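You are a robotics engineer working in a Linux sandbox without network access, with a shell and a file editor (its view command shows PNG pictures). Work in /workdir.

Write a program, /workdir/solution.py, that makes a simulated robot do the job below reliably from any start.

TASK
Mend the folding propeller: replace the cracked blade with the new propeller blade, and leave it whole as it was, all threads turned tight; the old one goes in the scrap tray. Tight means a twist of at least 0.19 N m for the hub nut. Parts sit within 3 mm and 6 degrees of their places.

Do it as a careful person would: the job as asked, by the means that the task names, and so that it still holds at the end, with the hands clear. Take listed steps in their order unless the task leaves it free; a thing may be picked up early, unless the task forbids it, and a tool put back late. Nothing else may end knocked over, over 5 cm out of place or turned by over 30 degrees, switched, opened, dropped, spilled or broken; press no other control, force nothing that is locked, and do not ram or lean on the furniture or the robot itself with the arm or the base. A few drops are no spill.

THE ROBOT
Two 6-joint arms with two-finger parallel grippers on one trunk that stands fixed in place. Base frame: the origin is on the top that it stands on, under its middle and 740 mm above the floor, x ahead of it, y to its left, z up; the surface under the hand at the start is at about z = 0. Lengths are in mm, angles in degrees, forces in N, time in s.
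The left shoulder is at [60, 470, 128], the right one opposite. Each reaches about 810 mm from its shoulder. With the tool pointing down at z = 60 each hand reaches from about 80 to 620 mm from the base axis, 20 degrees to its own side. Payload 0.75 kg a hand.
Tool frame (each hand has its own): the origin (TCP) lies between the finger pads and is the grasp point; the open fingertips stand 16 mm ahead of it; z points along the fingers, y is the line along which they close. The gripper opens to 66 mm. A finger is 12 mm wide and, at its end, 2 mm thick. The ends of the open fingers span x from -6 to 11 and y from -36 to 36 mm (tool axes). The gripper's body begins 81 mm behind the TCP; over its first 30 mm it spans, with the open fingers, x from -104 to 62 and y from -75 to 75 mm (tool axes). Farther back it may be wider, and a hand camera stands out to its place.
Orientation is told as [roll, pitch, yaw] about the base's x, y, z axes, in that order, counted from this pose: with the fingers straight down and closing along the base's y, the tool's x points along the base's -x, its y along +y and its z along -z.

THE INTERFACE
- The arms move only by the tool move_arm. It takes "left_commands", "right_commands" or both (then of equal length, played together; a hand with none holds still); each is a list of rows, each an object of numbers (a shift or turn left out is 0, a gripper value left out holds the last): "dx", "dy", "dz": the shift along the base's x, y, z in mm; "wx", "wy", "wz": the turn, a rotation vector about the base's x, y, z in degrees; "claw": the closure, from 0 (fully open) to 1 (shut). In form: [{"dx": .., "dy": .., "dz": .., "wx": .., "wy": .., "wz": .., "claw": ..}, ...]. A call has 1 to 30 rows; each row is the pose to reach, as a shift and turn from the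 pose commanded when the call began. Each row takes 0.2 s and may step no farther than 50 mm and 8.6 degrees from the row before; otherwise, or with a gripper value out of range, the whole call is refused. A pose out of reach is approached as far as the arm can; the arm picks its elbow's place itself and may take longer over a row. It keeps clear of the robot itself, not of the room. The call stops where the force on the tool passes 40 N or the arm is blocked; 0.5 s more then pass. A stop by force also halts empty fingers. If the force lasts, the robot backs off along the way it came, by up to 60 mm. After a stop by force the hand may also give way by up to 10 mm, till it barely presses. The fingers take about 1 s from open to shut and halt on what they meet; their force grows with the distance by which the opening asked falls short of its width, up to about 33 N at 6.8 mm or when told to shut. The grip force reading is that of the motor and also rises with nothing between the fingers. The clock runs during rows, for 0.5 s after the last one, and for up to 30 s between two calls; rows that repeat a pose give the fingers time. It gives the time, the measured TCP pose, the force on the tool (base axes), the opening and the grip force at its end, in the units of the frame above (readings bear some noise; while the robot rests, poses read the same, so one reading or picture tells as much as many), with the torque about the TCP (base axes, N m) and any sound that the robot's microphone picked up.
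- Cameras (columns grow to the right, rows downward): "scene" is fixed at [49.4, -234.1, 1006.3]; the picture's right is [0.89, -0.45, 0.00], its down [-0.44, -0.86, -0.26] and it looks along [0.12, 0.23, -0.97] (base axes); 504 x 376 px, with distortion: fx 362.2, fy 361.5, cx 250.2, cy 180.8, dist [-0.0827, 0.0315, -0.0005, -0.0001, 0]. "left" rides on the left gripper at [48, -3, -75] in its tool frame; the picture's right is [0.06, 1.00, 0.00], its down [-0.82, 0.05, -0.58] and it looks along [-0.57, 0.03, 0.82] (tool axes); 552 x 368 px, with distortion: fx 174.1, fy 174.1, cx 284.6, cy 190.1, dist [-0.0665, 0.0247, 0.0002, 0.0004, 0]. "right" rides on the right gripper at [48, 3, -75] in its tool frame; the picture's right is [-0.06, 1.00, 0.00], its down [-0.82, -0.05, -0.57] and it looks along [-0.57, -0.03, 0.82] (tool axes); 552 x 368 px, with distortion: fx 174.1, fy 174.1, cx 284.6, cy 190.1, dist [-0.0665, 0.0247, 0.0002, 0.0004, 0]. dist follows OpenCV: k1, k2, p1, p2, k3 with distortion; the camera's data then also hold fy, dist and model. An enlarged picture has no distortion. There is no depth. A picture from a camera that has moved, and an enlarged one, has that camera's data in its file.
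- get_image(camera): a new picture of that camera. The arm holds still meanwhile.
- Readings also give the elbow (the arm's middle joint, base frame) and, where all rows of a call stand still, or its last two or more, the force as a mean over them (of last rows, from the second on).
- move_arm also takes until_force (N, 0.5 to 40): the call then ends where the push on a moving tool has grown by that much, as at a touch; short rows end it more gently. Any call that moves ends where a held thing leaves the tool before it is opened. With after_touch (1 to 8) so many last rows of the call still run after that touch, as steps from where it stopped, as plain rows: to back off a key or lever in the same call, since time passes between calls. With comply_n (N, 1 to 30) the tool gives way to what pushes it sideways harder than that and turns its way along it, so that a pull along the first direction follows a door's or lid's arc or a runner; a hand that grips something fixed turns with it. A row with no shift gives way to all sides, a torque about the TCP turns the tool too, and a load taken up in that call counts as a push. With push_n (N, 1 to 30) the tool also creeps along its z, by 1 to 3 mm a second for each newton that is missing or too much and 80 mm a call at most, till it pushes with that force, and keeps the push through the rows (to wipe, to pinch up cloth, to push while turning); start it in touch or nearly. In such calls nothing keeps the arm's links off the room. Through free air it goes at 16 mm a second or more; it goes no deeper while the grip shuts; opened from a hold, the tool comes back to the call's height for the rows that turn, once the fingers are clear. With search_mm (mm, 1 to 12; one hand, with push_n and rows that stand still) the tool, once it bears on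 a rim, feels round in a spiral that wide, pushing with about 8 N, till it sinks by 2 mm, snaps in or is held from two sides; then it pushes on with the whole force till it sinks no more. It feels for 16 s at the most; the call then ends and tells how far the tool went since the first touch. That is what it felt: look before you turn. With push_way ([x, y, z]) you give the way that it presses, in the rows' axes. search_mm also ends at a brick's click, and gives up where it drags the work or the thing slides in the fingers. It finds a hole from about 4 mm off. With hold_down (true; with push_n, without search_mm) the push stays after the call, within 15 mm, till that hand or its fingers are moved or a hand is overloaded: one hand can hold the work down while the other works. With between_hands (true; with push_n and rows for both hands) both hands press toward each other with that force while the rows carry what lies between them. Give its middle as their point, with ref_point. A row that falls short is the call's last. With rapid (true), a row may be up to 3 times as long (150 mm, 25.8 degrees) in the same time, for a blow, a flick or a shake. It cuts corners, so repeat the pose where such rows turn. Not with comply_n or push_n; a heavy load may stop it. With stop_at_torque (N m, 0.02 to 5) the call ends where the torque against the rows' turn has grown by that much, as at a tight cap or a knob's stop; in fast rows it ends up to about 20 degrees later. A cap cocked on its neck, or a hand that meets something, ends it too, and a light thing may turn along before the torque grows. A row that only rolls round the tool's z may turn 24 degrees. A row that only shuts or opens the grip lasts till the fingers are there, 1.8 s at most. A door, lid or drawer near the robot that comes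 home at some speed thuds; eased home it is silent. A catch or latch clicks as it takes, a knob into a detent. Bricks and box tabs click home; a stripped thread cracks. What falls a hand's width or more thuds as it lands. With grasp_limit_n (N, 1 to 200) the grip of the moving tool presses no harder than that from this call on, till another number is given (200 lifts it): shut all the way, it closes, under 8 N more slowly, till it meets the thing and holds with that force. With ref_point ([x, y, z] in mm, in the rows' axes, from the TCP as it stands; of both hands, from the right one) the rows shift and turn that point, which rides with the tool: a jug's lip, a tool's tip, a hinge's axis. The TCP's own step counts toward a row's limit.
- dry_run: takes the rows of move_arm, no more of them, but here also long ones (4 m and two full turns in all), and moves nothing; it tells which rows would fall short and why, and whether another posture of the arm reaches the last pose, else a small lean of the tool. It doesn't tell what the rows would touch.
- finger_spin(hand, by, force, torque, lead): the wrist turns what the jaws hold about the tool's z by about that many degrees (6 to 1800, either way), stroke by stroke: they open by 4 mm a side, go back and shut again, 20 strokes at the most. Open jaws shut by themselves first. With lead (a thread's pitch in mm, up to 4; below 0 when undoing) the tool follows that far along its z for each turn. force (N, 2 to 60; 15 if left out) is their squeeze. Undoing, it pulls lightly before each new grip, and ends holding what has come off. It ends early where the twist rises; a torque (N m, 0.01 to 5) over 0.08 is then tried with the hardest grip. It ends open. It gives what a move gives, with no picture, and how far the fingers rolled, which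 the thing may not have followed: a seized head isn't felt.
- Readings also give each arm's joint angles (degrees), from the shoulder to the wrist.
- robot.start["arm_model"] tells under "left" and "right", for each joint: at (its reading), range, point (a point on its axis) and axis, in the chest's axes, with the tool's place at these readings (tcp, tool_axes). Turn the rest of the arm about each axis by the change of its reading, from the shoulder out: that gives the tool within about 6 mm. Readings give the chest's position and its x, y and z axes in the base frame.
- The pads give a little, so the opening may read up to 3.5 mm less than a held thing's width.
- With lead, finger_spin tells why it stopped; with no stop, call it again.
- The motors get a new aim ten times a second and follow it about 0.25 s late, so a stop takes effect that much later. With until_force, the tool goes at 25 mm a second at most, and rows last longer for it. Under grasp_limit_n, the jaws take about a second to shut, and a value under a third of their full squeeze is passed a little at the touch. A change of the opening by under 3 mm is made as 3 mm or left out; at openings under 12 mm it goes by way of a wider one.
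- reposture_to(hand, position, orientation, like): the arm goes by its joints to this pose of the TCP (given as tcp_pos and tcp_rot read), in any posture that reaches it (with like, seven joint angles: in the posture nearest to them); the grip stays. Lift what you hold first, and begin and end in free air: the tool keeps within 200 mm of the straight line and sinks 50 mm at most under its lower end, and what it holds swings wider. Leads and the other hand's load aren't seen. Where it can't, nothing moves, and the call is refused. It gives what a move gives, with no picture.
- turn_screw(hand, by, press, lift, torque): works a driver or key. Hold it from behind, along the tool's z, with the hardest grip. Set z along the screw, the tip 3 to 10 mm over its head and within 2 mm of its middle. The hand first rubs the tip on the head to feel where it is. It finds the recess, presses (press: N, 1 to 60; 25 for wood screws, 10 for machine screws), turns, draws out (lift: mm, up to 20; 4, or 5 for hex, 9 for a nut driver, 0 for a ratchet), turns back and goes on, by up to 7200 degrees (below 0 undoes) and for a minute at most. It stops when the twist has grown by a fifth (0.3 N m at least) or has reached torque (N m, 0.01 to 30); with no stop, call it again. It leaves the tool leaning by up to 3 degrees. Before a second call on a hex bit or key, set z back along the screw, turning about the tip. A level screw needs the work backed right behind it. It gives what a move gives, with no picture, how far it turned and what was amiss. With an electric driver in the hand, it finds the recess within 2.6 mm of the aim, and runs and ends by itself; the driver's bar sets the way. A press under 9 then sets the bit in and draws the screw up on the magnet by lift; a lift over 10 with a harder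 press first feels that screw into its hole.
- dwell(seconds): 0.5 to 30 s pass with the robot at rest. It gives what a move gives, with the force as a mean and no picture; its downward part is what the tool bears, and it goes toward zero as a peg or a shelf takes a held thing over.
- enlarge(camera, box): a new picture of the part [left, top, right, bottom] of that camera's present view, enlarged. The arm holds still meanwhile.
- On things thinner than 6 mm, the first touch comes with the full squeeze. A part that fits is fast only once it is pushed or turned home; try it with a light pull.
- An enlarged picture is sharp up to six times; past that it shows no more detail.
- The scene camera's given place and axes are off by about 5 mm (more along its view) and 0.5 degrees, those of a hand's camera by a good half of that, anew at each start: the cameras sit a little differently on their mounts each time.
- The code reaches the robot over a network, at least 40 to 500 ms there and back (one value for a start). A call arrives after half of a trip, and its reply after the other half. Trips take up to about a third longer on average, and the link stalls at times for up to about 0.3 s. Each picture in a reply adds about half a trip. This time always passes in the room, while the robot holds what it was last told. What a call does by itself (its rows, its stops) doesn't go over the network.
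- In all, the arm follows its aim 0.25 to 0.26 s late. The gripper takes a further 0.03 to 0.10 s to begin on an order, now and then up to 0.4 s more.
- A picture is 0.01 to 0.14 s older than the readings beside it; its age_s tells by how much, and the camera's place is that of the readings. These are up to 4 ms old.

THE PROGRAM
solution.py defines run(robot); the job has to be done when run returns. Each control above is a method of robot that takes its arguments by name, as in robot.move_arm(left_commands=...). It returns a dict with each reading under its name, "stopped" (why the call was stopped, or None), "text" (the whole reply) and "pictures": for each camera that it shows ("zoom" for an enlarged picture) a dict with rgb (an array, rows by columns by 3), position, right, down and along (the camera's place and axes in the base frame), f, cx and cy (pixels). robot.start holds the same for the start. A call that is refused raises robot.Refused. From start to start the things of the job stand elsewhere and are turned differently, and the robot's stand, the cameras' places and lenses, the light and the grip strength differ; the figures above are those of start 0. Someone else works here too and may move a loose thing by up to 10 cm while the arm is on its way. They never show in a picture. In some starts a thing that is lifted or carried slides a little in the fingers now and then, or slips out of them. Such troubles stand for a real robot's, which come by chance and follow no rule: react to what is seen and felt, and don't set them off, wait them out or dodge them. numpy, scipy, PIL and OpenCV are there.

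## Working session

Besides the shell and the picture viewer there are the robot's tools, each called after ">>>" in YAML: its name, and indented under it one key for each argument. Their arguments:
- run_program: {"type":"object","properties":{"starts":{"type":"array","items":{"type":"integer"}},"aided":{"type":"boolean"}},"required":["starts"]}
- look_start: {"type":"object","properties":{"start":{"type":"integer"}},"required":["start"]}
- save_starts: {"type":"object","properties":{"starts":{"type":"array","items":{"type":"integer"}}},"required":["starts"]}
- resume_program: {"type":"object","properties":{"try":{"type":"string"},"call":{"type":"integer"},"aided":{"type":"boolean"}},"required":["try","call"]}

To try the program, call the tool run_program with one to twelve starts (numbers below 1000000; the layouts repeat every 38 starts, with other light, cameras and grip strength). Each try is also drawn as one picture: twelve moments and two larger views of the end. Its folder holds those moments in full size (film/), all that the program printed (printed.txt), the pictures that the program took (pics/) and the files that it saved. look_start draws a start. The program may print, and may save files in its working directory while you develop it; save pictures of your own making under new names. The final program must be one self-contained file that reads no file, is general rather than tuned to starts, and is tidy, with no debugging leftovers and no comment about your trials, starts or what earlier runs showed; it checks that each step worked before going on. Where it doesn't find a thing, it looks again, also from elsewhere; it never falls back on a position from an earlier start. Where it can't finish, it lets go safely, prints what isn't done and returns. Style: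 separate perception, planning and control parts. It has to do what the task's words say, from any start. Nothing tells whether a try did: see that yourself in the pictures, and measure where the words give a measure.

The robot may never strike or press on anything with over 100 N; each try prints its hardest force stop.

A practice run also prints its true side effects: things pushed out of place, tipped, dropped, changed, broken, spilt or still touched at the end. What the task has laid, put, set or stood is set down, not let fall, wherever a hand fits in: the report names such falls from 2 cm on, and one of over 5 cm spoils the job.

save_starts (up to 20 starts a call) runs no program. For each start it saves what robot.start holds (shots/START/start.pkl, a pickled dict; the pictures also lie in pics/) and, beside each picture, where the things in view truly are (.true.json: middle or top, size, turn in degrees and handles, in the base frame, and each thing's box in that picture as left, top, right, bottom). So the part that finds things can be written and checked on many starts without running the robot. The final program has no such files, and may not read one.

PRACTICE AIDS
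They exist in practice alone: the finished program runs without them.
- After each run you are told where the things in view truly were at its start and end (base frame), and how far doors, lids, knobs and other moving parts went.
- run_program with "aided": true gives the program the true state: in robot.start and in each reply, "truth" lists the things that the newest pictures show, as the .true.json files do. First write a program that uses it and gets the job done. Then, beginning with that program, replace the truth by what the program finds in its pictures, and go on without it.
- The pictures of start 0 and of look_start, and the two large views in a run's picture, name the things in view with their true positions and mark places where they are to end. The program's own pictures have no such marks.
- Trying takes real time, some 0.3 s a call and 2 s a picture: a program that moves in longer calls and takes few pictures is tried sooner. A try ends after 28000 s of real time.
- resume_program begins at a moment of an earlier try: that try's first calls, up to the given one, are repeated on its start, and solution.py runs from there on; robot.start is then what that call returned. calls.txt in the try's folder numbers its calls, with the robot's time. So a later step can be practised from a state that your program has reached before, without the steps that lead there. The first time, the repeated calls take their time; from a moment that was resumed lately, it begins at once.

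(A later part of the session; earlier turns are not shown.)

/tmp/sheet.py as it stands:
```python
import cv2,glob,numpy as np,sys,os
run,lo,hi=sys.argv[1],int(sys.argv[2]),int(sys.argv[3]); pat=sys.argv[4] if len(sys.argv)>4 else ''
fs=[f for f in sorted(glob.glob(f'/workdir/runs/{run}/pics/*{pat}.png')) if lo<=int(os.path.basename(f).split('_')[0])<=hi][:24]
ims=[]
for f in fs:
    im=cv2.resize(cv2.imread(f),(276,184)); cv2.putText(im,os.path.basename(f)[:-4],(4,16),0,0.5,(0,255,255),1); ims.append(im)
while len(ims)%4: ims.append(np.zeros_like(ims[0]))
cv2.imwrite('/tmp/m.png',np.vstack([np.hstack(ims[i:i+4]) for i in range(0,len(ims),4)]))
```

>>> run_program:
  starts: [1024,1025,1026,1027,1028,1029,1030,1031,1032,1033,1034,1035]

```text
start 1024: the program ran to its end; ended at 675 s after 461 calls; force stops 0; side effects: none; picture: runs/060_start1024/film.png
truly, at the start (base frame, mm): propeller blade middle [279.0, 344.0, 28.0], turned -37.0 degrees; propeller blade middle [215.0, 153.0, 49.0], turned 90.0 degrees; clamp bar middle [215.0, 50.0, 57.0], turned -90.0 degrees; spinner middle [215.0, 50.0, 85.0], turned -90.0 degrees; cracked blade middle [215.0, -53.0, 49.0], turned -90.0 degrees; scrap tray top [188.0, -273.0, 4.0], turned -94.0 degrees; blade rest middle [278.0, 345.0, 12.0], turned -127.0 degrees; leaflet middle [571.0, 92.0, 133.0], turned -90.0 degrees; parts bin middle [550.0, 390.0, 30.0], turned -90.0 degrees; scrap tray middle [188.0, -273.0, 14.0], turned -94.0 degrees; field case middle [570.0, -380.0, 38.0], turned -90.0 degrees; parts bin middle [550.0, 560.0, 30.0], turned -90.0 degrees
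truly, at the end (base frame, mm): propeller blade middle [215.0, -53.0, 49.0], turned -90.0 degrees; propeller blade middle [215.0, 153.0, 49.0], turned 90.0 degrees; clamp bar middle [215.0, 50.0, 57.0], turned -90.0 degrees; spinner middle [215.0, 50.0, 85.0], turned -90.0 degrees; cracked blade middle [190.0, -272.0, 8.0], turned 176.0 degrees; scrap tray top [188.0, -273.0, 4.0], turned -94.0 degrees; blade rest middle [278.0, 345.0, 12.0], turned -127.0 degrees; parts bin middle [550.0, 390.0, 30.0], turned -90.0 degrees; field case middle [570.0, -380.0, 38.0], turned -90.0 degrees; parts bin middle [550.0, 560.0, 30.0], turned -90.0 degrees; scrap tray middle [188.0, -273.0, 14.0], turned -94.0 degrees
Could not fit the clamp bar: the clamp bar is not where it was.
The propeller is mended.

start 1025: the program ran to its end; ended at 676 s after 543 calls; force stops 0; side effects: none; picture: runs/060_start1025/film.png
truly, at the start (base frame, mm): propeller blade middle [250.0, 349.0, 28.0], turned 16.0 degrees; propeller blade middle [215.0, 153.0, 49.0], turned 90.0 degrees; clamp bar middle [215.0, 50.0, 57.0], turned -90.0 degrees; spinner middle [215.0, 50.0, 85.0], turned -90.0 degrees; cracked blade middle [215.0, -53.0, 49.0], turned -90.0 degrees; scrap tray top [308.0, -267.0, 4.0], turned -98.0 degrees; scrap tray middle [308.0, -267.0, 14.0], turned -98.0 degrees; leaflet middle [508.0, 74.0, 133.0], turned -88.0 degrees; blade rest middle [248.0, 348.0, 12.0], turned -74.0 degrees; field case middle [570.0, -380.0, 38.0], turned -90.0 degrees; parts bin middle [550.0, 390.0, 30.0], turned -90.0 degrees; copper link middle [-20.0, -150.0, 8.0], turned -90.0 degrees
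truly, at the end (base frame, mm): propeller blade middle [215.0, -53.0, 49.0], turned -90.0 degrees; propeller blade middle [215.0, 153.0, 49.0], turned 90.0 degrees; clamp bar middle [215.0, 50.0, 57.0], turned -90.0 degrees; spinner middle [215.0, 50.0, 85.0], turned -90.0 degrees; cracked blade middle [306.0, -263.0, 8.0], turned -7.0 degrees; scrap tray top [309.0, -267.0, 4.0], turned -98.0 degrees; blade rest middle [248.0, 348.0, 12.0], turned -74.0 degrees; scrap tray middle [309.0, -267.0, 14.0], turned -98.0 degrees; field case middle [570.0, -380.0, 38.0], turned -90.0 degrees; parts bin middle [550.0, 390.0, 30.0], turned -90.0 degrees; parts bin middle [550.0, 560.0, 30.0], turned -90.0 degrees
Could not start the hub nut: the hub nut is not where it was.
The propeller is mended.

start 1026: the program ran to its end; ended at 465 s after 271 calls; force stops 0; side effects: none; picture: runs/060_start1026/film.png
truly, at the start (base frame, mm): propeller blade middle [175.0, 293.0, 28.0], turned 37.0 degrees; propeller blade middle [215.0, 53.0, 49.0], turned 90.0 degrees; clamp bar middle [215.0, -50.0, 57.0], turned -90.0 degrees; spinner middle [215.0, -50.0, 85.0], turned -90.0 degrees; cracked blade middle [215.0, -153.0, 49.0], turned -90.0 degrees; scrap tray top [170.0, -275.0, 4.0], turned -95.0 degrees; scrap tray middle [170.0, -275.0, 14.0], turned -95.0 degrees; leaflet middle [545.0, -91.0, 133.0], turned -92.0 degrees; blade rest middle [173.0, 292.0, 12.0], turned -53.0 degrees; parts bin middle [550.0, 290.0, 30.0], turned -90.0 degrees; copper link middle [-20.0, -250.0, 8.0], turned -90.0 degrees
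truly, at the end (base frame, mm): propeller blade middle [175.0, 293.0, 28.0], turned 37.0 degrees; propeller blade middle [215.0, 53.0, 49.0], turned 90.0 degrees; clamp bar middle [361.0, -168.0, 5.0], turned -90.0 degrees; hub nut middle [127.0, -151.0, 8.0], turned -10.0 degrees; spinner middle [303.0, -109.0, 23.0], turned -91.0 degrees; cracked blade middle [169.0, -274.0, 8.0], turned 174.0 degrees; scrap tray top [170.0, -275.0, 4.0], turned -95.0 degrees; parts bin middle [550.0, 460.0, 30.0], turned -90.0 degrees; field case middle [570.0, -480.0, 38.0], turned -90.0 degrees; blade rest middle [173.0, 292.0, 12.0], turned -53.0 degrees; scrap tray middle [170.0, -275.0, 14.0], turned -95.0 degrees; parts bin middle [550.0, 290.0, 30.0], turned -90.0 degrees
Could not fit the new blade: the new blade is not where it was.
Looking further: the new blade is not where it was.
Could not fit the new blade: the new blade is not where it was.
Looking further: the new blade is not where it was.
Could not fit the new blade: the new blade is not where it was.
Looking further: the new blade is not where it was.
Could not fit the new blade: the new blade is not where it was.
Looking further: the new blade is not where it was.
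Could not fit the new blade: the new blade is not where it was.
Looking further: the new blade is not where it was.
Could not fit the new blade: the new blade is not where it was.
Looking further: the new blade is not where it was.
Could not fit the new blade: the new blade is not where it was.
Looking further: the new blade is not where it was.
Could not fit the new blade: the new blade is not where it was.
Looking further: the new blade is not where it was.
Could not fit the new blade: the new blade is not where it was.
Not done: fit the new blade; keep the good blade in its place; fit the clamp bar; start the hub nut; turn the hub nut tight; press the spinner on.

start 1027: the program ran to its end; ended at 590 s after 455 calls; force stops 0; side effects: none; picture: runs/060_start1027/film.png
truly, at the start (base frame, mm): propeller blade middle [172.0, 288.0, 28.0], turned 32.0 degrees; propeller blade middle [165.0, 103.0, 49.0], turned 90.0 degrees; clamp bar middle [165.0, 0.0, 57.0], turned -90.0 degrees; spinner middle [165.0, 0.0, 85.0], turned -90.0 degrees; cracked blade middle [165.0, -103.0, 49.0], turned -90.0 degrees; scrap tray top [130.0, -250.0, 4.0], turned -111.0 degrees; leaflet middle [482.0, -15.0, 133.0], turned -94.0 degrees; blade rest middle [170.0, 288.0, 12.0], turned -58.0 degrees; parts bin middle [500.0, 340.0, 30.0], turned -90.0 degrees; scrap tray middle [130.0, -250.0, 14.0], turned -111.0 degrees; field case middle [520.0, -430.0, 38.0], turned -90.0 degrees
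truly, at the end (base frame, mm): propeller blade middle [165.0, -102.0, 49.0], turned -90.0 degrees; propeller blade middle [165.0, 103.0, 49.0], turned 90.0 degrees; clamp bar middle [166.0, 0.0, 57.0], turned -90.0 degrees; spinner middle [165.0, 0.0, 85.0], turned -90.0 degrees; cracked blade middle [134.0, -247.0, 8.0], turned -21.0 degrees; scrap tray top [130.0, -250.0, 4.0], turned -111.0 degrees; field case middle [520.0, -430.0, 38.0], turned -90.0 degrees; parts bin middle [500.0, 510.0, 30.0], turned -90.0 degrees; parts bin middle [500.0, 340.0, 30.0], turned -90.0 degrees; blade rest middle [170.0, 288.0, 12.0], turned -58.0 degrees; scrap tray middle [130.0, -250.0, 14.0], turned -111.0 degrees
The propeller is mended.

start 1028: the program ran to its end; ended at 613 s after 458 calls; force stops 0; side effects: none; picture: runs/060_start1028/film.png
truly, at the start (base frame, mm): propeller blade middle [115.0, 266.0, 28.0], turned 25.0 degrees; propeller blade middle [165.0, 103.0, 49.0], turned 90.0 degrees; clamp bar middle [165.0, 0.0, 57.0], turned -90.0 degrees; spinner middle [165.0, 0.0, 85.0], turned -90.0 degrees; cracked blade middle [165.0, -103.0, 49.0], turned -90.0 degrees; scrap tray top [143.0, -276.0, 4.0], turned -93.0 degrees; leaflet middle [516.0, -18.0, 133.0], turned -99.0 degrees; blade rest middle [113.0, 265.0, 12.0], turned -65.0 degrees; scrap tray middle [143.0, -276.0, 14.0], turned -93.0 degrees; parts bin middle [500.0, 340.0, 30.0], turned -90.0 degrees; field case middle [520.0, -430.0, 38.0], turned -90.0 degrees
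truly, at the end (base frame, mm): propeller blade middle [165.0, -103.0, 49.0], turned -90.0 degrees; propeller blade middle [165.0, 103.0, 49.0], turned 90.0 degrees; clamp bar middle [166.0, 0.0, 57.0], turned -90.0 degrees; spinner middle [165.0, 0.0, 85.0], turned -90.0 degrees; cracked blade middle [142.0, -272.0, 8.0], turned 176.0 degrees; scrap tray top [143.0, -276.0, 4.0], turned -93.0 degrees; field case middle [520.0, -430.0, 38.0], turned -90.0 degrees; parts bin middle [500.0, 510.0, 30.0], turned -90.0 degrees; parts bin middle [500.0, 340.0, 30.0], turned -90.0 degrees; scrap tray middle [143.0, -276.0, 14.0], turned -93.0 degrees; blade rest middle [113.0, 265.0, 12.0], turned -65.0 degrees
Could not fit the clamp bar: the clamp bar is not where it was.
The propeller is mended.

start 1029: the program ran to its end; ended at 585 s after 474 calls; force stops 0; side effects: none; picture: runs/060_start1029/film.png
truly, at the start (base frame, mm): propeller blade middle [269.0, 372.0, 28.0], turned -5.0 degrees; propeller blade middle [215.0, 153.0, 49.0], turned 90.0 degrees; clamp bar middle [215.0, 50.0, 57.0], turned -90.0 degrees; spinner middle [215.0, 50.0, 85.0], turned -90.0 degrees; cracked blade middle [215.0, -53.0, 49.0], turned -90.0 degrees; scrap tray top [247.0, -273.0, 4.0], turned -72.0 degrees; blade rest middle [267.0, 372.0, 12.0], turned -95.0 degrees; leaflet middle [549.0, 48.0, 133.0], turned -94.0 degrees; scrap tray middle [247.0, -273.0, 14.0], turned -72.0 degrees; parts bin middle [550.0, 390.0, 30.0], turned -90.0 degrees; field case middle [570.0, -380.0, 38.0], turned -90.0 degrees; copper link middle [-20.0, -150.0, 8.0], turned -90.0 degrees; parts bin middle [550.0, 560.0, 30.0], turned -90.0 degrees
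truly, at the end (base frame, mm): propeller blade middle [215.0, -53.0, 49.0], turned -90.0 degrees; propeller blade middle [215.0, 153.0, 49.0], turned 90.0 degrees; clamp bar middle [215.0, 50.0, 57.0], turned -90.0 degrees; spinner middle [215.0, 50.0, 85.0], turned -91.0 degrees; cracked blade middle [247.0, -270.0, 8.0], turned -162.0 degrees; scrap tray top [247.0, -273.0, 4.0], turned -72.0 degrees; blade rest middle [267.0, 372.0, 12.0], turned -95.0 degrees; parts bin middle [550.0, 390.0, 30.0], turned -90.0 degrees; scrap tray middle [247.0, -273.0, 14.0], turned -72.0 degrees; parts bin middle [550.0, 560.0, 30.0], turned -90.0 degrees; field case middle [570.0, -380.0, 38.0], turned -90.0 degrees
Could not fit the clamp bar: the clamp bar is not where it was.
The propeller is mended.

start 1030: the program ran to its end; ended at 696 s after 464 calls; force stops 0; side effects: none; picture: runs/060_start1030/film.png
truly, at the start (base frame, mm): propeller blade middle [288.0, 428.0, 28.0], turned 15.0 degrees; propeller blade middle [215.0, 203.0, 49.0], turned 90.0 degrees; clamp bar middle [215.0, 100.0, 57.0], turned -90.0 degrees; spinner middle [215.0, 100.0, 85.0], turned -90.0 degrees; cracked blade middle [215.0, -3.0, 49.0], turned -90.0 degrees; scrap tray top [227.0, -221.0, 4.0], turned -127.0 degrees; leaflet middle [497.0, 100.0, 133.0], turned -99.0 degrees; scrap tray middle [227.0, -221.0, 14.0], turned -127.0 degrees; blade rest middle [287.0, 427.0, 12.0], turned -75.0 degrees; copper link middle [-20.0, -100.0, 8.0], turned -90.0 degrees; parts bin middle [550.0, 440.0, 30.0], turned -90.0 degrees
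truly, at the end (base frame, mm): propeller blade middle [215.0, -3.0, 49.0], turned -90.0 degrees; propeller blade middle [215.0, 203.0, 49.0], turned 90.0 degrees; clamp bar middle [215.0, 100.0, 57.0], turned -91.0 degrees; spinner middle [215.0, 100.0, 85.0], turned -75.0 degrees; cracked blade middle [229.0, -218.0, 8.0], turned -38.0 degrees; scrap tray top [227.0, -221.0, 4.0], turned -127.0 degrees; blade rest middle [287.0, 427.0, 12.0], turned -75.0 degrees; parts bin middle [550.0, 440.0, 30.0], turned -90.0 degrees; field case middle [570.0, -330.0, 38.0], turned -90.0 degrees; parts bin middle [550.0, 610.0, 30.0], turned -90.0 degrees; scrap tray middle [227.0, -221.0, 14.0], turned -127.0 degrees; leaflet middle [497.0, 100.0, 133.0], turned -99.0 degrees
The propeller is mended.

start 1031: the program ran to its end; ended at 719 s after 477 calls; force stops 0; side effects: none; picture: runs/060_start1031/film.png
truly, at the start (base frame, mm): propeller blade middle [123.0, 297.0, 28.0], turned 9.0 degrees; propeller blade middle [165.0, 103.0, 49.0], turned 90.0 degrees; clamp bar middle [165.0, 0.0, 57.0], turned -90.0 degrees; spinner middle [165.0, 0.0, 85.0], turned -90.0 degrees; cracked blade middle [165.0, -103.0, 49.0], turned -90.0 degrees; scrap tray top [144.0, -268.0, 4.0], turned -120.0 degrees; leaflet middle [446.0, -10.0, 133.0], turned -88.0 degrees; parts bin middle [500.0, 340.0, 30.0], turned -90.0 degrees; scrap tray middle [144.0, -268.0, 14.0], turned -120.0 degrees; blade rest middle [121.0, 297.0, 12.0], turned -81.0 degrees; field case middle [520.0, -430.0, 38.0], turned -90.0 degrees
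truly, at the end (base frame, mm): propeller blade middle [165.0, -103.0, 49.0], turned -90.0 degrees; propeller blade middle [165.0, 102.0, 49.0], turned 90.0 degrees; clamp bar middle [165.0, 0.0, 57.0], turned -90.0 degrees; spinner middle [165.0, 0.0, 85.0], turned -90.0 degrees; cracked blade middle [146.0, -263.0, 8.0], turned -30.0 degrees; scrap tray top [144.0, -268.0, 4.0], turned -120.0 degrees; field case middle [520.0, -430.0, 38.0], turned -90.0 degrees; parts bin middle [500.0, 510.0, 30.0], turned -90.0 degrees; parts bin middle [500.0, 340.0, 30.0], turned -90.0 degrees; scrap tray middle [144.0, -268.0, 14.0], turned -120.0 degrees; blade rest middle [121.0, 297.0, 12.0], turned -81.0 degrees
Could not put the cracked blade in the scrap tray: the right arm did not get there: stopped in row 5 (right hand): the held thing left the tool; the commanded pose is now the measured one.
The propeller is mended.

start 1032: the program ran to its end; ended at 616 s after 472 calls; force stops 0; side effects: none; picture: runs/060_start1032/film.png
truly, at the start (base frame, mm): propeller blade middle [254.0, 351.0, 28.0], turned 16.0 degrees; propeller blade middle [165.0, 203.0, 49.0], turned 90.0 degrees; clamp bar middle [165.0, 100.0, 57.0], turned -90.0 degrees; spinner middle [165.0, 100.0, 85.0], turned -90.0 degrees; cracked blade middle [165.0, -3.0, 49.0], turned -90.0 degrees; scrap tray top [254.0, -230.0, 4.0], turned -79.0 degrees; field case middle [520.0, -330.0, 38.0], turned -90.0 degrees; blade rest middle [252.0, 350.0, 12.0], turned -74.0 degrees; parts bin middle [500.0, 440.0, 30.0], turned -90.0 degrees; scrap tray middle [254.0, -230.0, 14.0], turned -79.0 degrees; leaflet middle [505.0, 80.0, 133.0], turned -87.0 degrees;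 parts bin middle [500.0, 610.0, 30.0], turned -90.0 degrees
truly, at the end (base frame, mm): propeller blade middle [165.0, -3.0, 49.0], turned -90.0 degrees; propeller blade middle [165.0, 203.0, 49.0], turned 90.0 degrees; clamp bar middle [165.0, 100.0, 57.0], turned -90.0 degrees; spinner middle [165.0, 100.0, 85.0], turned -90.0 degrees; cracked blade middle [252.0, -226.0, 8.0], turned -170.0 degrees; scrap tray top [254.0, -230.0, 4.0], turned -79.0 degrees; blade rest middle [252.0, 350.0, 12.0], turned -74.0 degrees; parts bin middle [500.0, 440.0, 30.0], turned -90.0 degrees; parts bin middle [500.0, 610.0, 30.0], turned -90.0 degrees; field case middle [520.0, -330.0, 38.0], turned -90.0 degrees; scrap tray middle [254.0, -230.0, 14.0], turned -79.0 degrees
The propeller is mended.

start 1033: the program ran to its end; ended at 748 s after 468 calls; force stops 0; side effects: none; picture: runs/060_start1033/film.png
truly, at the start (base frame, mm): propeller blade middle [181.0, 297.0, 28.0], turned 26.0 degrees; propeller blade middle [215.0, 103.0, 49.0], turned 90.0 degrees; clamp bar middle [215.0, 0.0, 57.0], turned -90.0 degrees; spinner middle [215.0, 0.0, 85.0], turned -90.0 degrees; cracked blade middle [215.0, -103.0, 49.0], turned -90.0 degrees; scrap tray top [293.0, -344.0, 4.0], turned -75.0 degrees; leaflet middle [517.0, 2.0, 133.0], turned -98.0 degrees; scrap tray middle [293.0, -344.0, 14.0], turned -75.0 degrees; blade rest middle [179.0, 297.0, 12.0], turned -64.0 degrees; parts bin middle [550.0, 340.0, 30.0], turned -90.0 degrees; copper link middle [-20.0, -200.0, 8.0], turned -90.0 degrees; field case middle [570.0, -430.0, 38.0], turned -90.0 degrees
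truly, at the end (base frame, mm): propeller blade middle [215.0, -103.0, 49.0], turned -90.0 degrees; propeller blade middle [215.0, 103.0, 49.0], turned 90.0 degrees; clamp bar middle [216.0, 0.0, 57.0], turned -90.0 degrees; spinner middle [215.0, 0.0, 85.0], turned -79.0 degrees; cracked blade middle [294.0, -339.0, 8.0], turned -165.0 degrees; scrap tray top [294.0, -344.0, 4.0], turned -75.0 degrees; scrap tray middle [294.0, -344.0, 14.0], turned -75.0 degrees; parts bin middle [550.0, 510.0, 30.0], turned -90.0 degrees; field case middle [570.0, -430.0, 38.0], turned -90.0 degrees; blade rest middle [179.0, 297.0, 12.0], turned -64.0 degrees; parts bin middle [550.0, 340.0, 30.0], turned -90.0 degrees
The propeller is mended.

start 1034: the program ran to its end; ended at 689 s after 482 calls; force stops 0; side effects: none; picture: runs/060_start1034/film.png
truly, at the start (base frame, mm): propeller blade middle [102.0, 305.0, 28.0], turned 17.0 degrees; propeller blade middle [115.0, 103.0, 49.0], turned 90.0 degrees; clamp bar middle [115.0, 0.0, 57.0], turned -90.0 degrees; spinner middle [115.0, 0.0, 85.0], turned -90.0 degrees; cracked blade middle [115.0, -103.0, 49.0], turned -90.0 degrees; scrap tray top [231.0, 6.0, 4.0], turned -167.0 degrees; field case middle [470.0, -430.0, 38.0], turned -90.0 degrees; parts bin middle [450.0, 340.0, 30.0], turned -90.0 degrees; parts bin middle [450.0, 510.0, 30.0], turned -90.0 degrees; blade rest middle [101.0, 304.0, 12.0], turned -73.0 degrees; leaflet middle [452.0, 7.0, 133.0], turned -81.0 degrees; scrap tray middle [231.0, 6.0, 14.0], turned -167.0 degrees
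truly, at the end (base frame, mm): propeller blade middle [115.0, -102.0, 49.0], turned -90.0 degrees; propeller blade middle [115.0, 103.0, 49.0], turned 90.0 degrees; clamp bar middle [115.0, 0.0, 57.0], turned -90.0 degrees; spinner middle [115.0, 0.0, 85.0], turned -91.0 degrees; cracked blade middle [231.0, 1.0, 8.0], turned -77.0 degrees; scrap tray top [231.0, 5.0, 4.0], turned -167.0 degrees; field case middle [470.0, -430.0, 38.0], turned -90.0 degrees; parts bin middle [450.0, 510.0, 30.0], turned -90.0 degrees; parts bin middle [450.0, 340.0, 30.0], turned -90.0 degrees; blade rest middle [101.0, 304.0, 12.0], turned -73.0 degrees
The propeller is mended.

start 1035: the program ran to its end; ended at 576 s after 451 calls; force stops 0; side effects: none; picture: runs/060_start1035/film.png
truly, at the start (base frame, mm): propeller blade middle [202.0, 305.0, 28.0], turned -34.0 degrees; propeller blade middle [215.0, 103.0, 49.0], turned 90.0 degrees; clamp bar middle [215.0, 0.0, 57.0], turned -90.0 degrees; spinner middle [215.0, 0.0, 85.0], turned -90.0 degrees; cracked blade middle [215.0, -103.0, 49.0], turned -90.0 degrees; scrap tray top [246.0, -296.0, 4.0], turned -101.0 degrees; leaflet middle [516.0, -3.0, 133.0], turned -83.0 degrees; scrap tray middle [246.0, -296.0, 14.0], turned -101.0 degrees; blade rest middle [200.0, 306.0, 12.0], turned -124.0 degrees; parts bin middle [550.0, 340.0, 30.0], turned -90.0 degrees; copper link middle [-20.0, -200.0, 8.0], turned -90.0 degrees; field case middle [570.0, -430.0, 38.0], turned -90.0 degrees
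truly, at the end (base frame, mm): propeller blade middle [215.0, -103.0, 49.0], turned -90.0 degrees; propeller blade middle [215.0, 103.0, 49.0], turned 90.0 degrees; clamp bar middle [215.0, 0.0, 57.0], turned -90.0 degrees; spinner middle [215.0, 0.0, 85.0], turned -90.0 degrees; cracked blade middle [244.0, -291.0, 8.0], turned 169.0 degrees; scrap tray top [247.0, -296.0, 4.0], turned -101.0 degrees; scrap tray middle [247.0, -296.0, 14.0], turned -101.0 degrees; blade rest middle [200.0, 306.0, 12.0], turned -124.0 degrees; field case middle [570.0, -430.0, 38.0], turned -90.0 degrees; parts bin middle [550.0, 340.0, 30.0], turned -90.0 degrees
The propeller is mended.
```

View /workdir/runs/060_start1026/film.png

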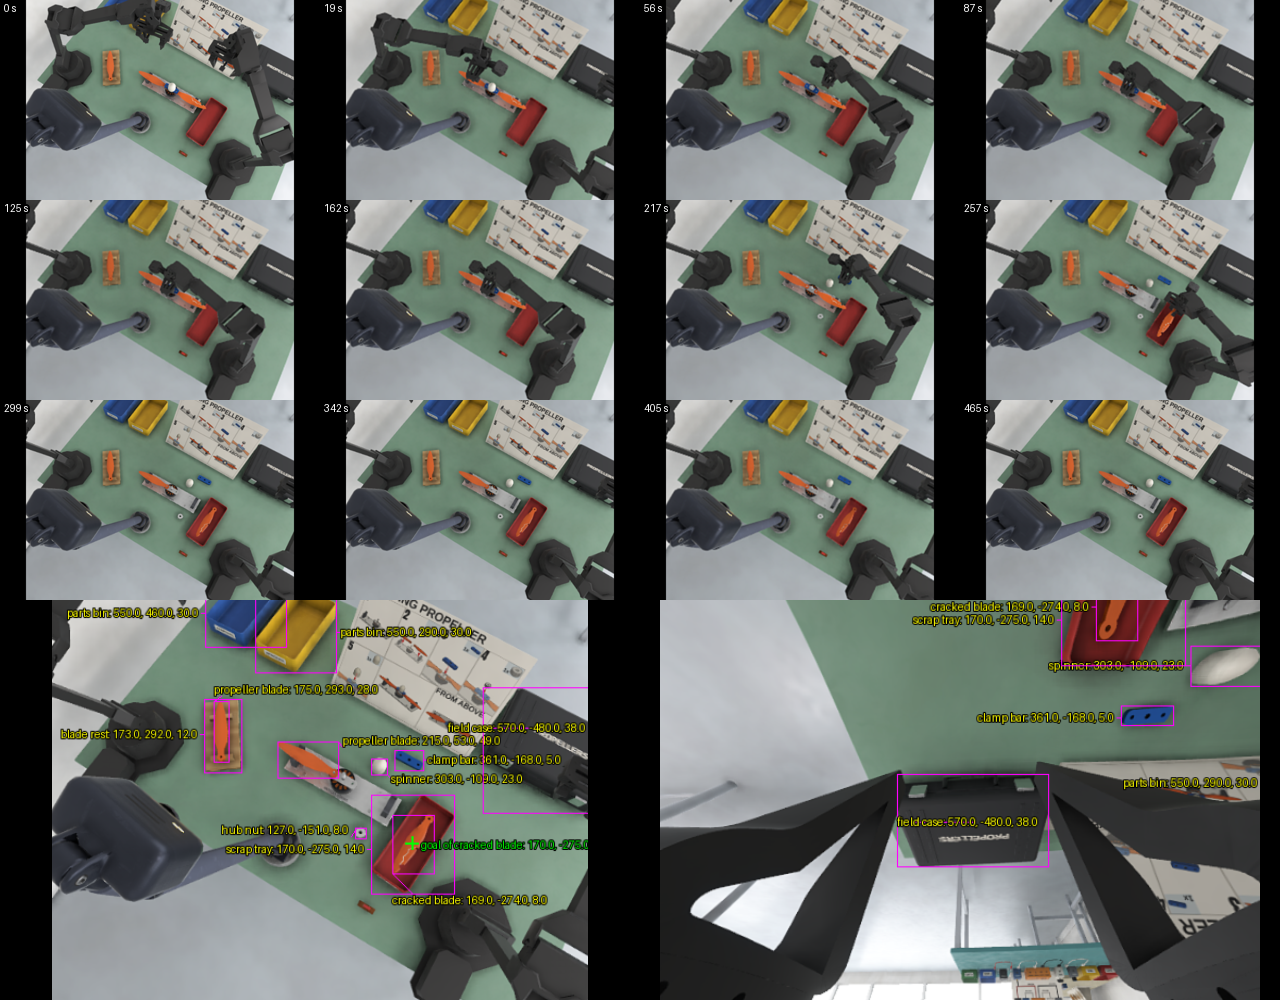

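```bash
cd /workdir && ls runs/060_start1026 && ls runs/060_start1026/pics | tail -80 && sed -n 185,275p runs/060_start1026/calls.txt | cut -c1-160; wc -l dev/*.py; cat b.sh f.sh
```

```text
calls.txt
film
film.png
pics
printed.txt
solution.py
156_right.json
156_right.png
157_zoom.json
157_zoom.png
159_right.json
159_right.png
160_zoom.json
160_zoom.png
176_scene.json
176_scene.png
179_right.json
179_right.png
181_right.json
181_right.png
182_zoom.json
182_zoom.png
190_right.json
190_right.png
191_zoom.json
191_zoom.png
193_right.json
193_right.png
196_right.json
196_right.png
197_zoom.json
197_zoom.png
211_right.json
211_right.png
213_scene.json
213_scene.png
216_left.json
216_left.png
222_left.json
222_left.png
224_scene.json
224_scene.png
227_left.json
227_left.png
232_left.json
232_left.png
235_scene.json
235_scene.png
238_left.json
238_left.png
243_left.json
243_left.png
246_scene.json
246_scene.png
249_left.json
249_left.png
254_left.json
254_left.png
257_scene.json
257_scene.png
260_left.json
260_left.png
265_left.json
265_left.png
268_scene.json
268_scene.png
271_left.json
271_left.png
276_left.json
276_left.png
279_scene.json
279_scene.png
282_left.json
282_left.png
287_left.json
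287_left.png
289_scene.json
289_scene.png
292_left.json
292_left.png
297_left.json
297_left.png
299_scene.json
299_scene.png
302_left.json
302_left.png
185 276.9 s get_image
186 282.0 s move_arm
187 286.6 s move_arm
188 286.7 s get_image
189 289.6 s reposture_to
190 290.5 s reposture_to
191 291.3 s move_arm
192 292.3 s move_arm
193 292.4 s get_image
194 299.0 s move_arm
195 299.1 s get_image
196 304.2 s move_arm
197 308.7 s move_arm
198 308.8 s get_image
199 311.5 s reposture_to
200 312.3 s reposture_to
201 313.1 s move_arm
202 314.1 s move_arm
203 314.2 s get_image
204 320.8 s move_arm
205 320.9 s get_image
206 325.5 s move_arm
207 330.0 s move_arm
208 330.1 s get_image
209 332.8 s reposture_to
210 333.7 s reposture_to
211 334.5 s move_arm
212 335.5 s move_arm
213 335.6 s get_image
214 341.8 s move_arm
215 341.9 s get_image
216 346.1 s move_arm
217 350.6 s move_arm
218 350.7 s get_image
219 353.2 s reposture_to
220 354.1 s reposture_to
221 354.9 s move_arm
222 355.9 s move_arm
223 356.0 s get_image
224 362.3 s move_arm
225 362.4 s get_image
226 367.1 s move_arm
227 371.7 s move_arm
228 371.8 s get_image
229 374.4 s reposture_to
230 375.2 s reposture_to
231 376.0 s move_arm
232 377.0 s move_arm
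233 377.1 s get_image
234 383.6 s move_arm
235 383.6 s get_image
236 388.2 s move_arm
237 392.7 s move_arm
238 392.8 s get_image
239 395.5 s reposture_to
240 396.3 s reposture_to
241 397.1 s move_arm
242 398.1 s move_arm
243 398.2 s get_image
244 404.9 s move_arm
245 405.0 s get_image
246 409.5 s move_arm
247 414.0 s move_arm
248 414.1 s get_image
249 416.8 s reposture_to
250 417.6 s reposture_to
251 418.4 s move_arm
252 419.4 s move_arm
253 419.5 s get_image
254 425.9 s move_arm
255 426.0 s get_image
256 430.5 s move_arm
257 435.0 s move_arm
258 435.1 s get_image
259 437.8 s reposture_to
260 438.6 s reposture_to
261 439.6 s move_arm
262 440.6 s move_arm
263 440.7 s get_image
264 447.2 s move_arm
265 447.4 s get_image
266 452.1 s move_arm
267 456.7 s move_arm
268 456.8 s get_image
269 459.6 s reposture_to
270 460.4 s reposture_to
271 464.9 s move_arm
    48 dev/base.py
    19 dev/chain.py
    67 dev/dbg.py
    47 dev/drop.py
    33 dev/drop2.py
    32 dev/e1.py
    59 dev/e10.py
    84 dev/e11.py
    30 dev/e2.py
    34 dev/e3.py
    36 dev/e4.py
    23 dev/e5.py
    34 dev/e6.py
    35 dev/e7.py
    50 dev/e8.py
    38 dev/e9.py
     4 dev/ed.py
     8 dev/flip.py
    13 dev/j.py
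    38 dev/k1.py
    16 dev/k2.py
    11 dev/k3.py
    12 dev/k4.py
    15 dev/l1.py
    39 dev/lib.py
    26 dev/m1.py
    25 dev/m10.py
    19 dev/m11.py
    43 dev/m2.py
    43 dev/m3.py
    14 dev/m4.py
    59 dev/m5.py
   127 dev/m6.py
    11 dev/m7.py
    72 dev/m8.py
    20 dev/m9.py
    13 dev/off.py
   114 dev/p0_geom.py
   311 dev/p1_vision.py
   118 dev/p2_shapes.py
   251 dev/p3_find.py
   289 dev/p4_arm.py
   300 dev/p5_plan.py
   479 dev/p6_skills.py
   266 dev/p7_job.py
    10 dev/pic.py
    19 dev/probe.py
     1 dev/r.py
    18 dev/replay.py
    11 dev/slides.py
    11 dev/slips.py
    12 dev/t1.py
    12 dev/t2.py
    11 dev/t3.py
    30 dev/t4.py
    29 dev/t5.py
    21 dev/tools.py
   109 dev/v1.py
    31 dev/x.py
    35 dev/x0.py
    28 dev/x1.py
  3813 total
#!/bin/bash
cd /workdir/dev; cat p0_geom.py p1_vision.py p2_shapes.py p3_find.py p4_arm.py p5_plan.py p6_skills.py p7_job.py dbg.py "$@" > ../solution.py; python3 -m py_compile ../solution.py
#!/bin/bash
# final build: no debugging lines
cd /workdir/dev; cat p0_geom.py p1_vision.py p2_shapes.py p3_find.py p4_arm.py p5_plan.py p6_skills.py p7_job.py | grep -v '#DBG' | python3 -c "
import sys,re
s=sys.stdin.read(); s=re.sub(r'\n{4,}','\n\n\n',s); s=re.sub(r'(?<=[^\n])\n\n(# ={70,}\n# [A-Z])',r'\n\n\n\1',s); open('${1:-/workdir/solution.py}','w').write(s.rstrip()+'\n')"
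python3 -m py_compile ${1:-/workdir/solution.py}
```

```bash
cd /workdir && python3 /tmp/sheet.py 060_start1026 211 250 && cat runs/060_start1026/pics/222_left.json | head -c 900; echo; cat runs/060_start1026/pics/216_left.json | head -c 900; echo; cat dev/p7_job.py
```

```text
{"position": [149.6, 333.8, 237.1], "right": [0.9998, -0.0107, 0.0195], "down": [-0.0196, -0.8391, 0.5438], "along": [0.0105, -0.544, -0.839], "f": 174.1, "cx": 284.6, "cy": 190.1, "fy": 174.1, "dist": [-0.0665, 0.0247, 0.0002, 0.0004, 0], "model": "radial", "age_s": 0.049}
{"position": [149.3, 334.7, 237.6], "right": [0.9998, -0.0138, 0.0141], "down": [-0.0192, -0.8426, 0.5382], "along": [0.0045, -0.5384, -0.8427], "f": 174.1, "cx": 284.6, "cy": 190.1, "fy": 174.1, "dist": [-0.0665, 0.0247, 0.0002, 0.0004, 0], "model": "radial", "age_s": 0.051}


# ============================================================================
# The job
# ============================================================================

LOOKOUTS = [(200, 150, 230), (200, 380, 230)]
PLAIN_CRACK, ATTEMPTS = 0.03, 9


class Job:
    def __init__(self, robot):
        self.link, self.bench = Link(robot), Bench()
        self.hands = [Hand(self.link, side, self.bench) for side in ("left", "right")]
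        self.fitter, self.nut_is_undone, self.scene_shift = None, False, np.zeros(3)

    def use(self, hand):
        """Clears the table of the other hand."""
        for other in self.hands:
            if other is not hand:
                other.retire()
        return hand

    def nearest(self, place):
        return min(self.hands, key=lambda hand: norm(hand.chain.shoulder - place[:3, 3]) - 20 * hand.sign)

    def scene(self):
        """A view from the fixed camera, with the hands out of the way."""
        self.use(None)
        view = self.link.look("scene")
        view.camera = shifted(view.camera, self.scene_shift)
        return view

    def hunt(self, what, finder, hands=None):
        """Looks for a thing with the scene camera, and then with the hands from several places."""
        found = finder(self.scene())
        for hand in hands or self.hands:
            for x, y, z in LOOKOUTS:
                if found is None:
                    self.use(hand).travel(tool_pose((x, y * hand.sign, z), hand.home_yaw))
                    found = finder(hand.past_load(hand.see()[0]))
        if found is None:
            raise Trouble(f"the {what} is not to be seen")
        return found

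    def meet_stand(self, hand, earlier):
        """Gives a hand's first view of the stand, and sets the hand right by it.

        The cameras differ on the stand's place: it is put at the mean of this view and the earlier ones."""
        bench = self.bench
        self.use(hand).gauge_camera()
        hand.travel(hand.over_stand(0, 70 * hand.sign, SURVEY_HEIGHT))
        view = hand.see()[0]
        seen = find_stand(view, bench.stand[:3, 3], 90, yaw_of(bench.stand) + np.arange(-10, 11, 2.0))
        seen = bench.stand if seen is None else seen
        shift = gap(seen, bench.stand)[:3] / (len(earlier) + 1)
        self.scene_shift = self.scene_shift + shift
        for other in earlier:
            other.camera = shifted(other.camera, shift)
        bench.set_stand(shifted(bench.stand, shift))
        hand.take_bearing([view], seen)
        hand.take_bearing([view])
        return view

    def survey(self):
        """Finds the stand, tells the cracked blade from the good one, and maps the table."""
        bench, seats = self.bench, BLADE_SEATS
        for hand in self.hands:
            hand.anchor()
            hand.open_to(FULL_OPENING)
        self.use(None)
        self.link.call("dwell", seconds=0.5)
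        for hand in self.hands:
            hand.look()
        bench.stand = self.hunt("stand", lambda view: find_stand(view, *WORK_AREA, np.arange(-88, 90, 4.0)))
        bench.good.seat, bench.cracked.seat = seats
        self.fitter = self.nearest(bench.stand)
        for part, z in ((bench.bar, BAR_SEAT), (bench.nut, NUT_SEAT), (bench.spinner, NUT_SEAT)):
            part.seat = flat_pose((0, 0, z), self.fitter.home_yaw)
        views, marks = [self.scene()], np.zeros(2)
        keep('scene', views[0])  #DBG
        for hand in sorted(self.hands, key=lambda hand: hand is self.fitter):
            views.append(self.meet_stand(hand, views))
            marks += [hand.blemish_at(bench.stand @ seat, views[-1]) for seat in seats]
        if np.ptp(marks) < PLAIN_CRACK:
            raise Trouble("neither blade is plainly the cracked one")
        bad = int(np.argmax(marks))
        bench.good.seat, bench.cracked.seat, bench.new.seat = seats[1 - bad], seats[bad], seats[bad]
        bench.set_stand(bench.stand)
        log('stand', six(bench.stand), self.scene_shift, 'marks', marks)  #DBG
        columns = [(np.zeros(3), 42.0, 3.0)] + [(hand.chain.shoulder, 55.0, 40.0) for hand in self.hands]
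        bench.room = Room(views, bench.stand, columns)
        cv2.imwrite('room.png', np.hstack([bench.room.bare * 3, bench.room.depth * 3]).clip(0, 255).astype(np.uint8))  #DBG

    def holder(self, part):
        return next((hand for hand in self.hands if hand.load is part), None)

    def locate(self, part):
        """Finds a part whose place is in doubt: on its seat, near where it was, or anywhere on the table."""
        bench = self.bench
        part.mounted = False
        if part.pose is not None:
            if norm(gap(part.pose, bench.stand @ part.seat)[:2]) < 25:
                part.lost = part.fallen = not self.use(self.fitter).look_on_stand(part)
                if part.mounted:
                    return
            try:
                return self.use(self.nearest(part.pose)).look_over(part)
            except Trouble as trouble:
                print(f"Looking further: {trouble}.")
        part.pose = self.hunt(part.name, lambda view: bench.find(view, part, *WORK_AREA))
        self.use(self.nearest(part.pose)).look_over(part)

    def pick_up(self, part, places):
        bench = self.bench
        if part.lost or part.pose is None:
            self.locate(part)
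        if part.period and part.on_side(part.pose):
            hand = self.use(self.nearest(part.pose))
            return hand.drag(part, *plan_topple(hand, bench, part))
        if part.fallen and part in (bench.good, bench.new):
            self.use(self.nearest(part.pose)).see_which_way_up(part)
        hands = sorted(self.hands, key=lambda hand: hand is not self.fitter)
        hand, grip, part.pose = plan_grip(hands, bench, part, places)
        part.seat = facing(part, part.seat, hand.home_yaw)
        tool, may_drag = part.pose @ grip, part is bench.bar or (part.is_blade and part.fallen)
        self.use(hand)
        if part is bench.nut and not self.nut_is_undone:
            hand.unscrew()
            hand.close_on(part)
            hand.lift_off()
            self.nut_is_undone = True
        elif part.mounted:
            hand.take_from_stand(part, grip)
        elif may_drag and (hand.has_balked_at(tool) or clash(bench, bench.relief(part), tool, part.width + 20) > 3):
            hand.drag(part, *plan_drag(hand, bench, part))
        else:
            hand.take_from_table(part, grip)

    def take(self, part, places=()):
        """Gives a hand that holds a part and can bring it to one of the places.

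        Where the hand that reaches the part cannot, it sets the part down for the other one."""
        for _ in range(14):
            hand = self.holder(part)
            if hand is None:
                self.pick_up(part, places)
            elif part.inverted:
                self.use(hand).turn_over()
            elif hand.holds_askew():
                self.use(hand).put_down(plan_parking(hand, hand, self.bench))
                part.lost = part.fallen = True
            elif not places or hand.can_bring([facing(part, place, hand.home_yaw) for place in places]):
                return self.use(hand)
            else:
                other = next(other for other in self.hands if other is not hand)
                self.use(hand).put_down(plan_parking(hand, other, self.bench))
        raise Trouble(f"no hand has got the {part.name}")

    def set_aside(self, part):
        hand = self.take(part)
        hand.put_down(plan_parking(hand, self.fitter, self.bench))

    def find_tray(self):
        self.bench.tray = self.hunt("scrap tray", lambda view: find_tray(view, *TRAY_AREA), self.hands[::-1])

    def update_tray(self, seen):
        """Notes where a hand saw the tray, or else looks for it. Tells whether it has kept its place."""
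        was = self.bench.tray
        if seen is None:
            self.find_tray()
        else:
            self.bench.tray = seen
        return norm(gap(self.bench.tray, was)[:2]) < (10 if seen is None else 40)

    def scrap(self):
        bench, part = self.bench, self.bench.cracked
        if not self.holder(part):
            self.find_tray()
            if part.lost:
                self.locate(part)
            if in_tray(bench.tray, part.pose) and hindrance(bench, bench.relief(part), part, part.pose) > 3:
                return
        hand = self.take(part, tray_places(bench.tray))
        for _ in range(4):
            if self.update_tray(self.use(hand).spot_tray()):
                break
        self.use(hand).put_down(hand.easiest(tray_places(bench.tray)))
        part.lost = True
        hand.open_to(FULL_OPENING)
        hand.travel(at_height(part.pose @ pose(-30 * X) @ inverse(hand.held), CARRY_HEIGHT + 30))
        view = hand.see()[0]
        found = part.fit([view], part.pose, [5, 5, 3, 2, 2, 3], 10)
        log('in tray', six(found.pose), gap(found.pose, part.pose), found.support, found.count); keep('intray', view, (part.shape, found.pose))  #DBG
        self.update_tray(find_tray(view, bench.tray[:3, 3], 130))
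        if found.support < 0.4 or not in_tray(bench.tray, found.pose):
            raise Trouble("the cracked blade is not seen in the tray")
        part.pose, part.lost = found.pose, False

    def fit_part(self, part, height, push, slack):
        """Puts a part on the stand at this height. push: how far the aim may go beyond; slack: the miss allowed."""
        hand = self.take(part, [self.bench.stand @ part.seat])
        hand.slide_on()
        hand.press_home(height, push, slack)
        hand.release()
        hand.check_seat(part, height, slack)

    def check_good_blade(self):
        """Puts the good blade back if it has been knocked off its seat."""
        good = self.bench.good
        if good.lost and not self.holder(good):
            self.locate(good)
        if not good.mounted:
            self.fit_part(good, BLADE_SEAT, 5, 7.0)

    def steps(self):
        bench = self.bench
        return [("look the propeller over", self.survey),
                ("take the spinner off", lambda: self.set_aside(bench.spinner)),
                ("take the hub nut off", lambda: self.set_aside(bench.nut)),
                ("take the clamp bar off", lambda: self.set_aside(bench.bar)),
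                ("put the cracked blade in the scrap tray", self.scrap),
                ("fit the new blade", lambda: self.fit_part(bench.new, BLADE_SEAT, 5, 7.0)),
                ("keep the good blade in its place", self.check_good_blade),
                ("fit the clamp bar", lambda: self.fit_part(bench.bar, BAR_SEAT, 8, 1.5)),
                ("start the hub nut", lambda: self.fit_part(bench.nut, THREAD_START, 5, 2.0)),
                ("turn the hub nut tight", lambda: self.use(self.fitter).screw_tight()),
                ("press the spinner on", lambda: self.fit_part(bench.spinner, NUT_SEAT, 20, 1.5))]

    def attempt(self, name, step):
        """Tries a step a few times. Tells whether it worked."""
        for _ in range(ATTEMPTS):
            try:
                step()
                return True
            except (Trouble, ValueError, cv2.error) as trouble:
                if not isinstance(trouble, Trouble): log(traceback.format_exc()); print('EXCEPTION', traceback.format_exc())  #DBG
                print(f"Could not {name}: {trouble}.")
                log('TROUBLE', trouble, _T[0]); truth('')  #DBG
                self.bench.good.lost = True
            for hand in self.hands:
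                try:
                    hand.come_free()
                except Trouble as trouble:
                    print(f"While backing away: {trouble}.")
        return False

    def let_go(self):
        for hand in self.hands:
            if hand.load:
                self.use(hand).put_down(plan_parking(hand, hand, self.bench))

    def run(self):
        steps = self.steps()
        log('=====', steps[0][0], _T[0])  #DBG
        while steps and self.attempt(*steps[0]):
            steps.pop(0)
            log('=====', steps[0][0] if steps else 'end', _T[0])  #DBG
        self.attempt("let go", self.let_go)
        self.attempt("clear the hands", lambda: self.use(None))
        print("Not done: " + "; ".join(name for name, _ in steps) + "." if steps else "The propeller is mended.")


def run(robot):
    robot = Rec(robot)  #DBG
    Job(robot).run()
```

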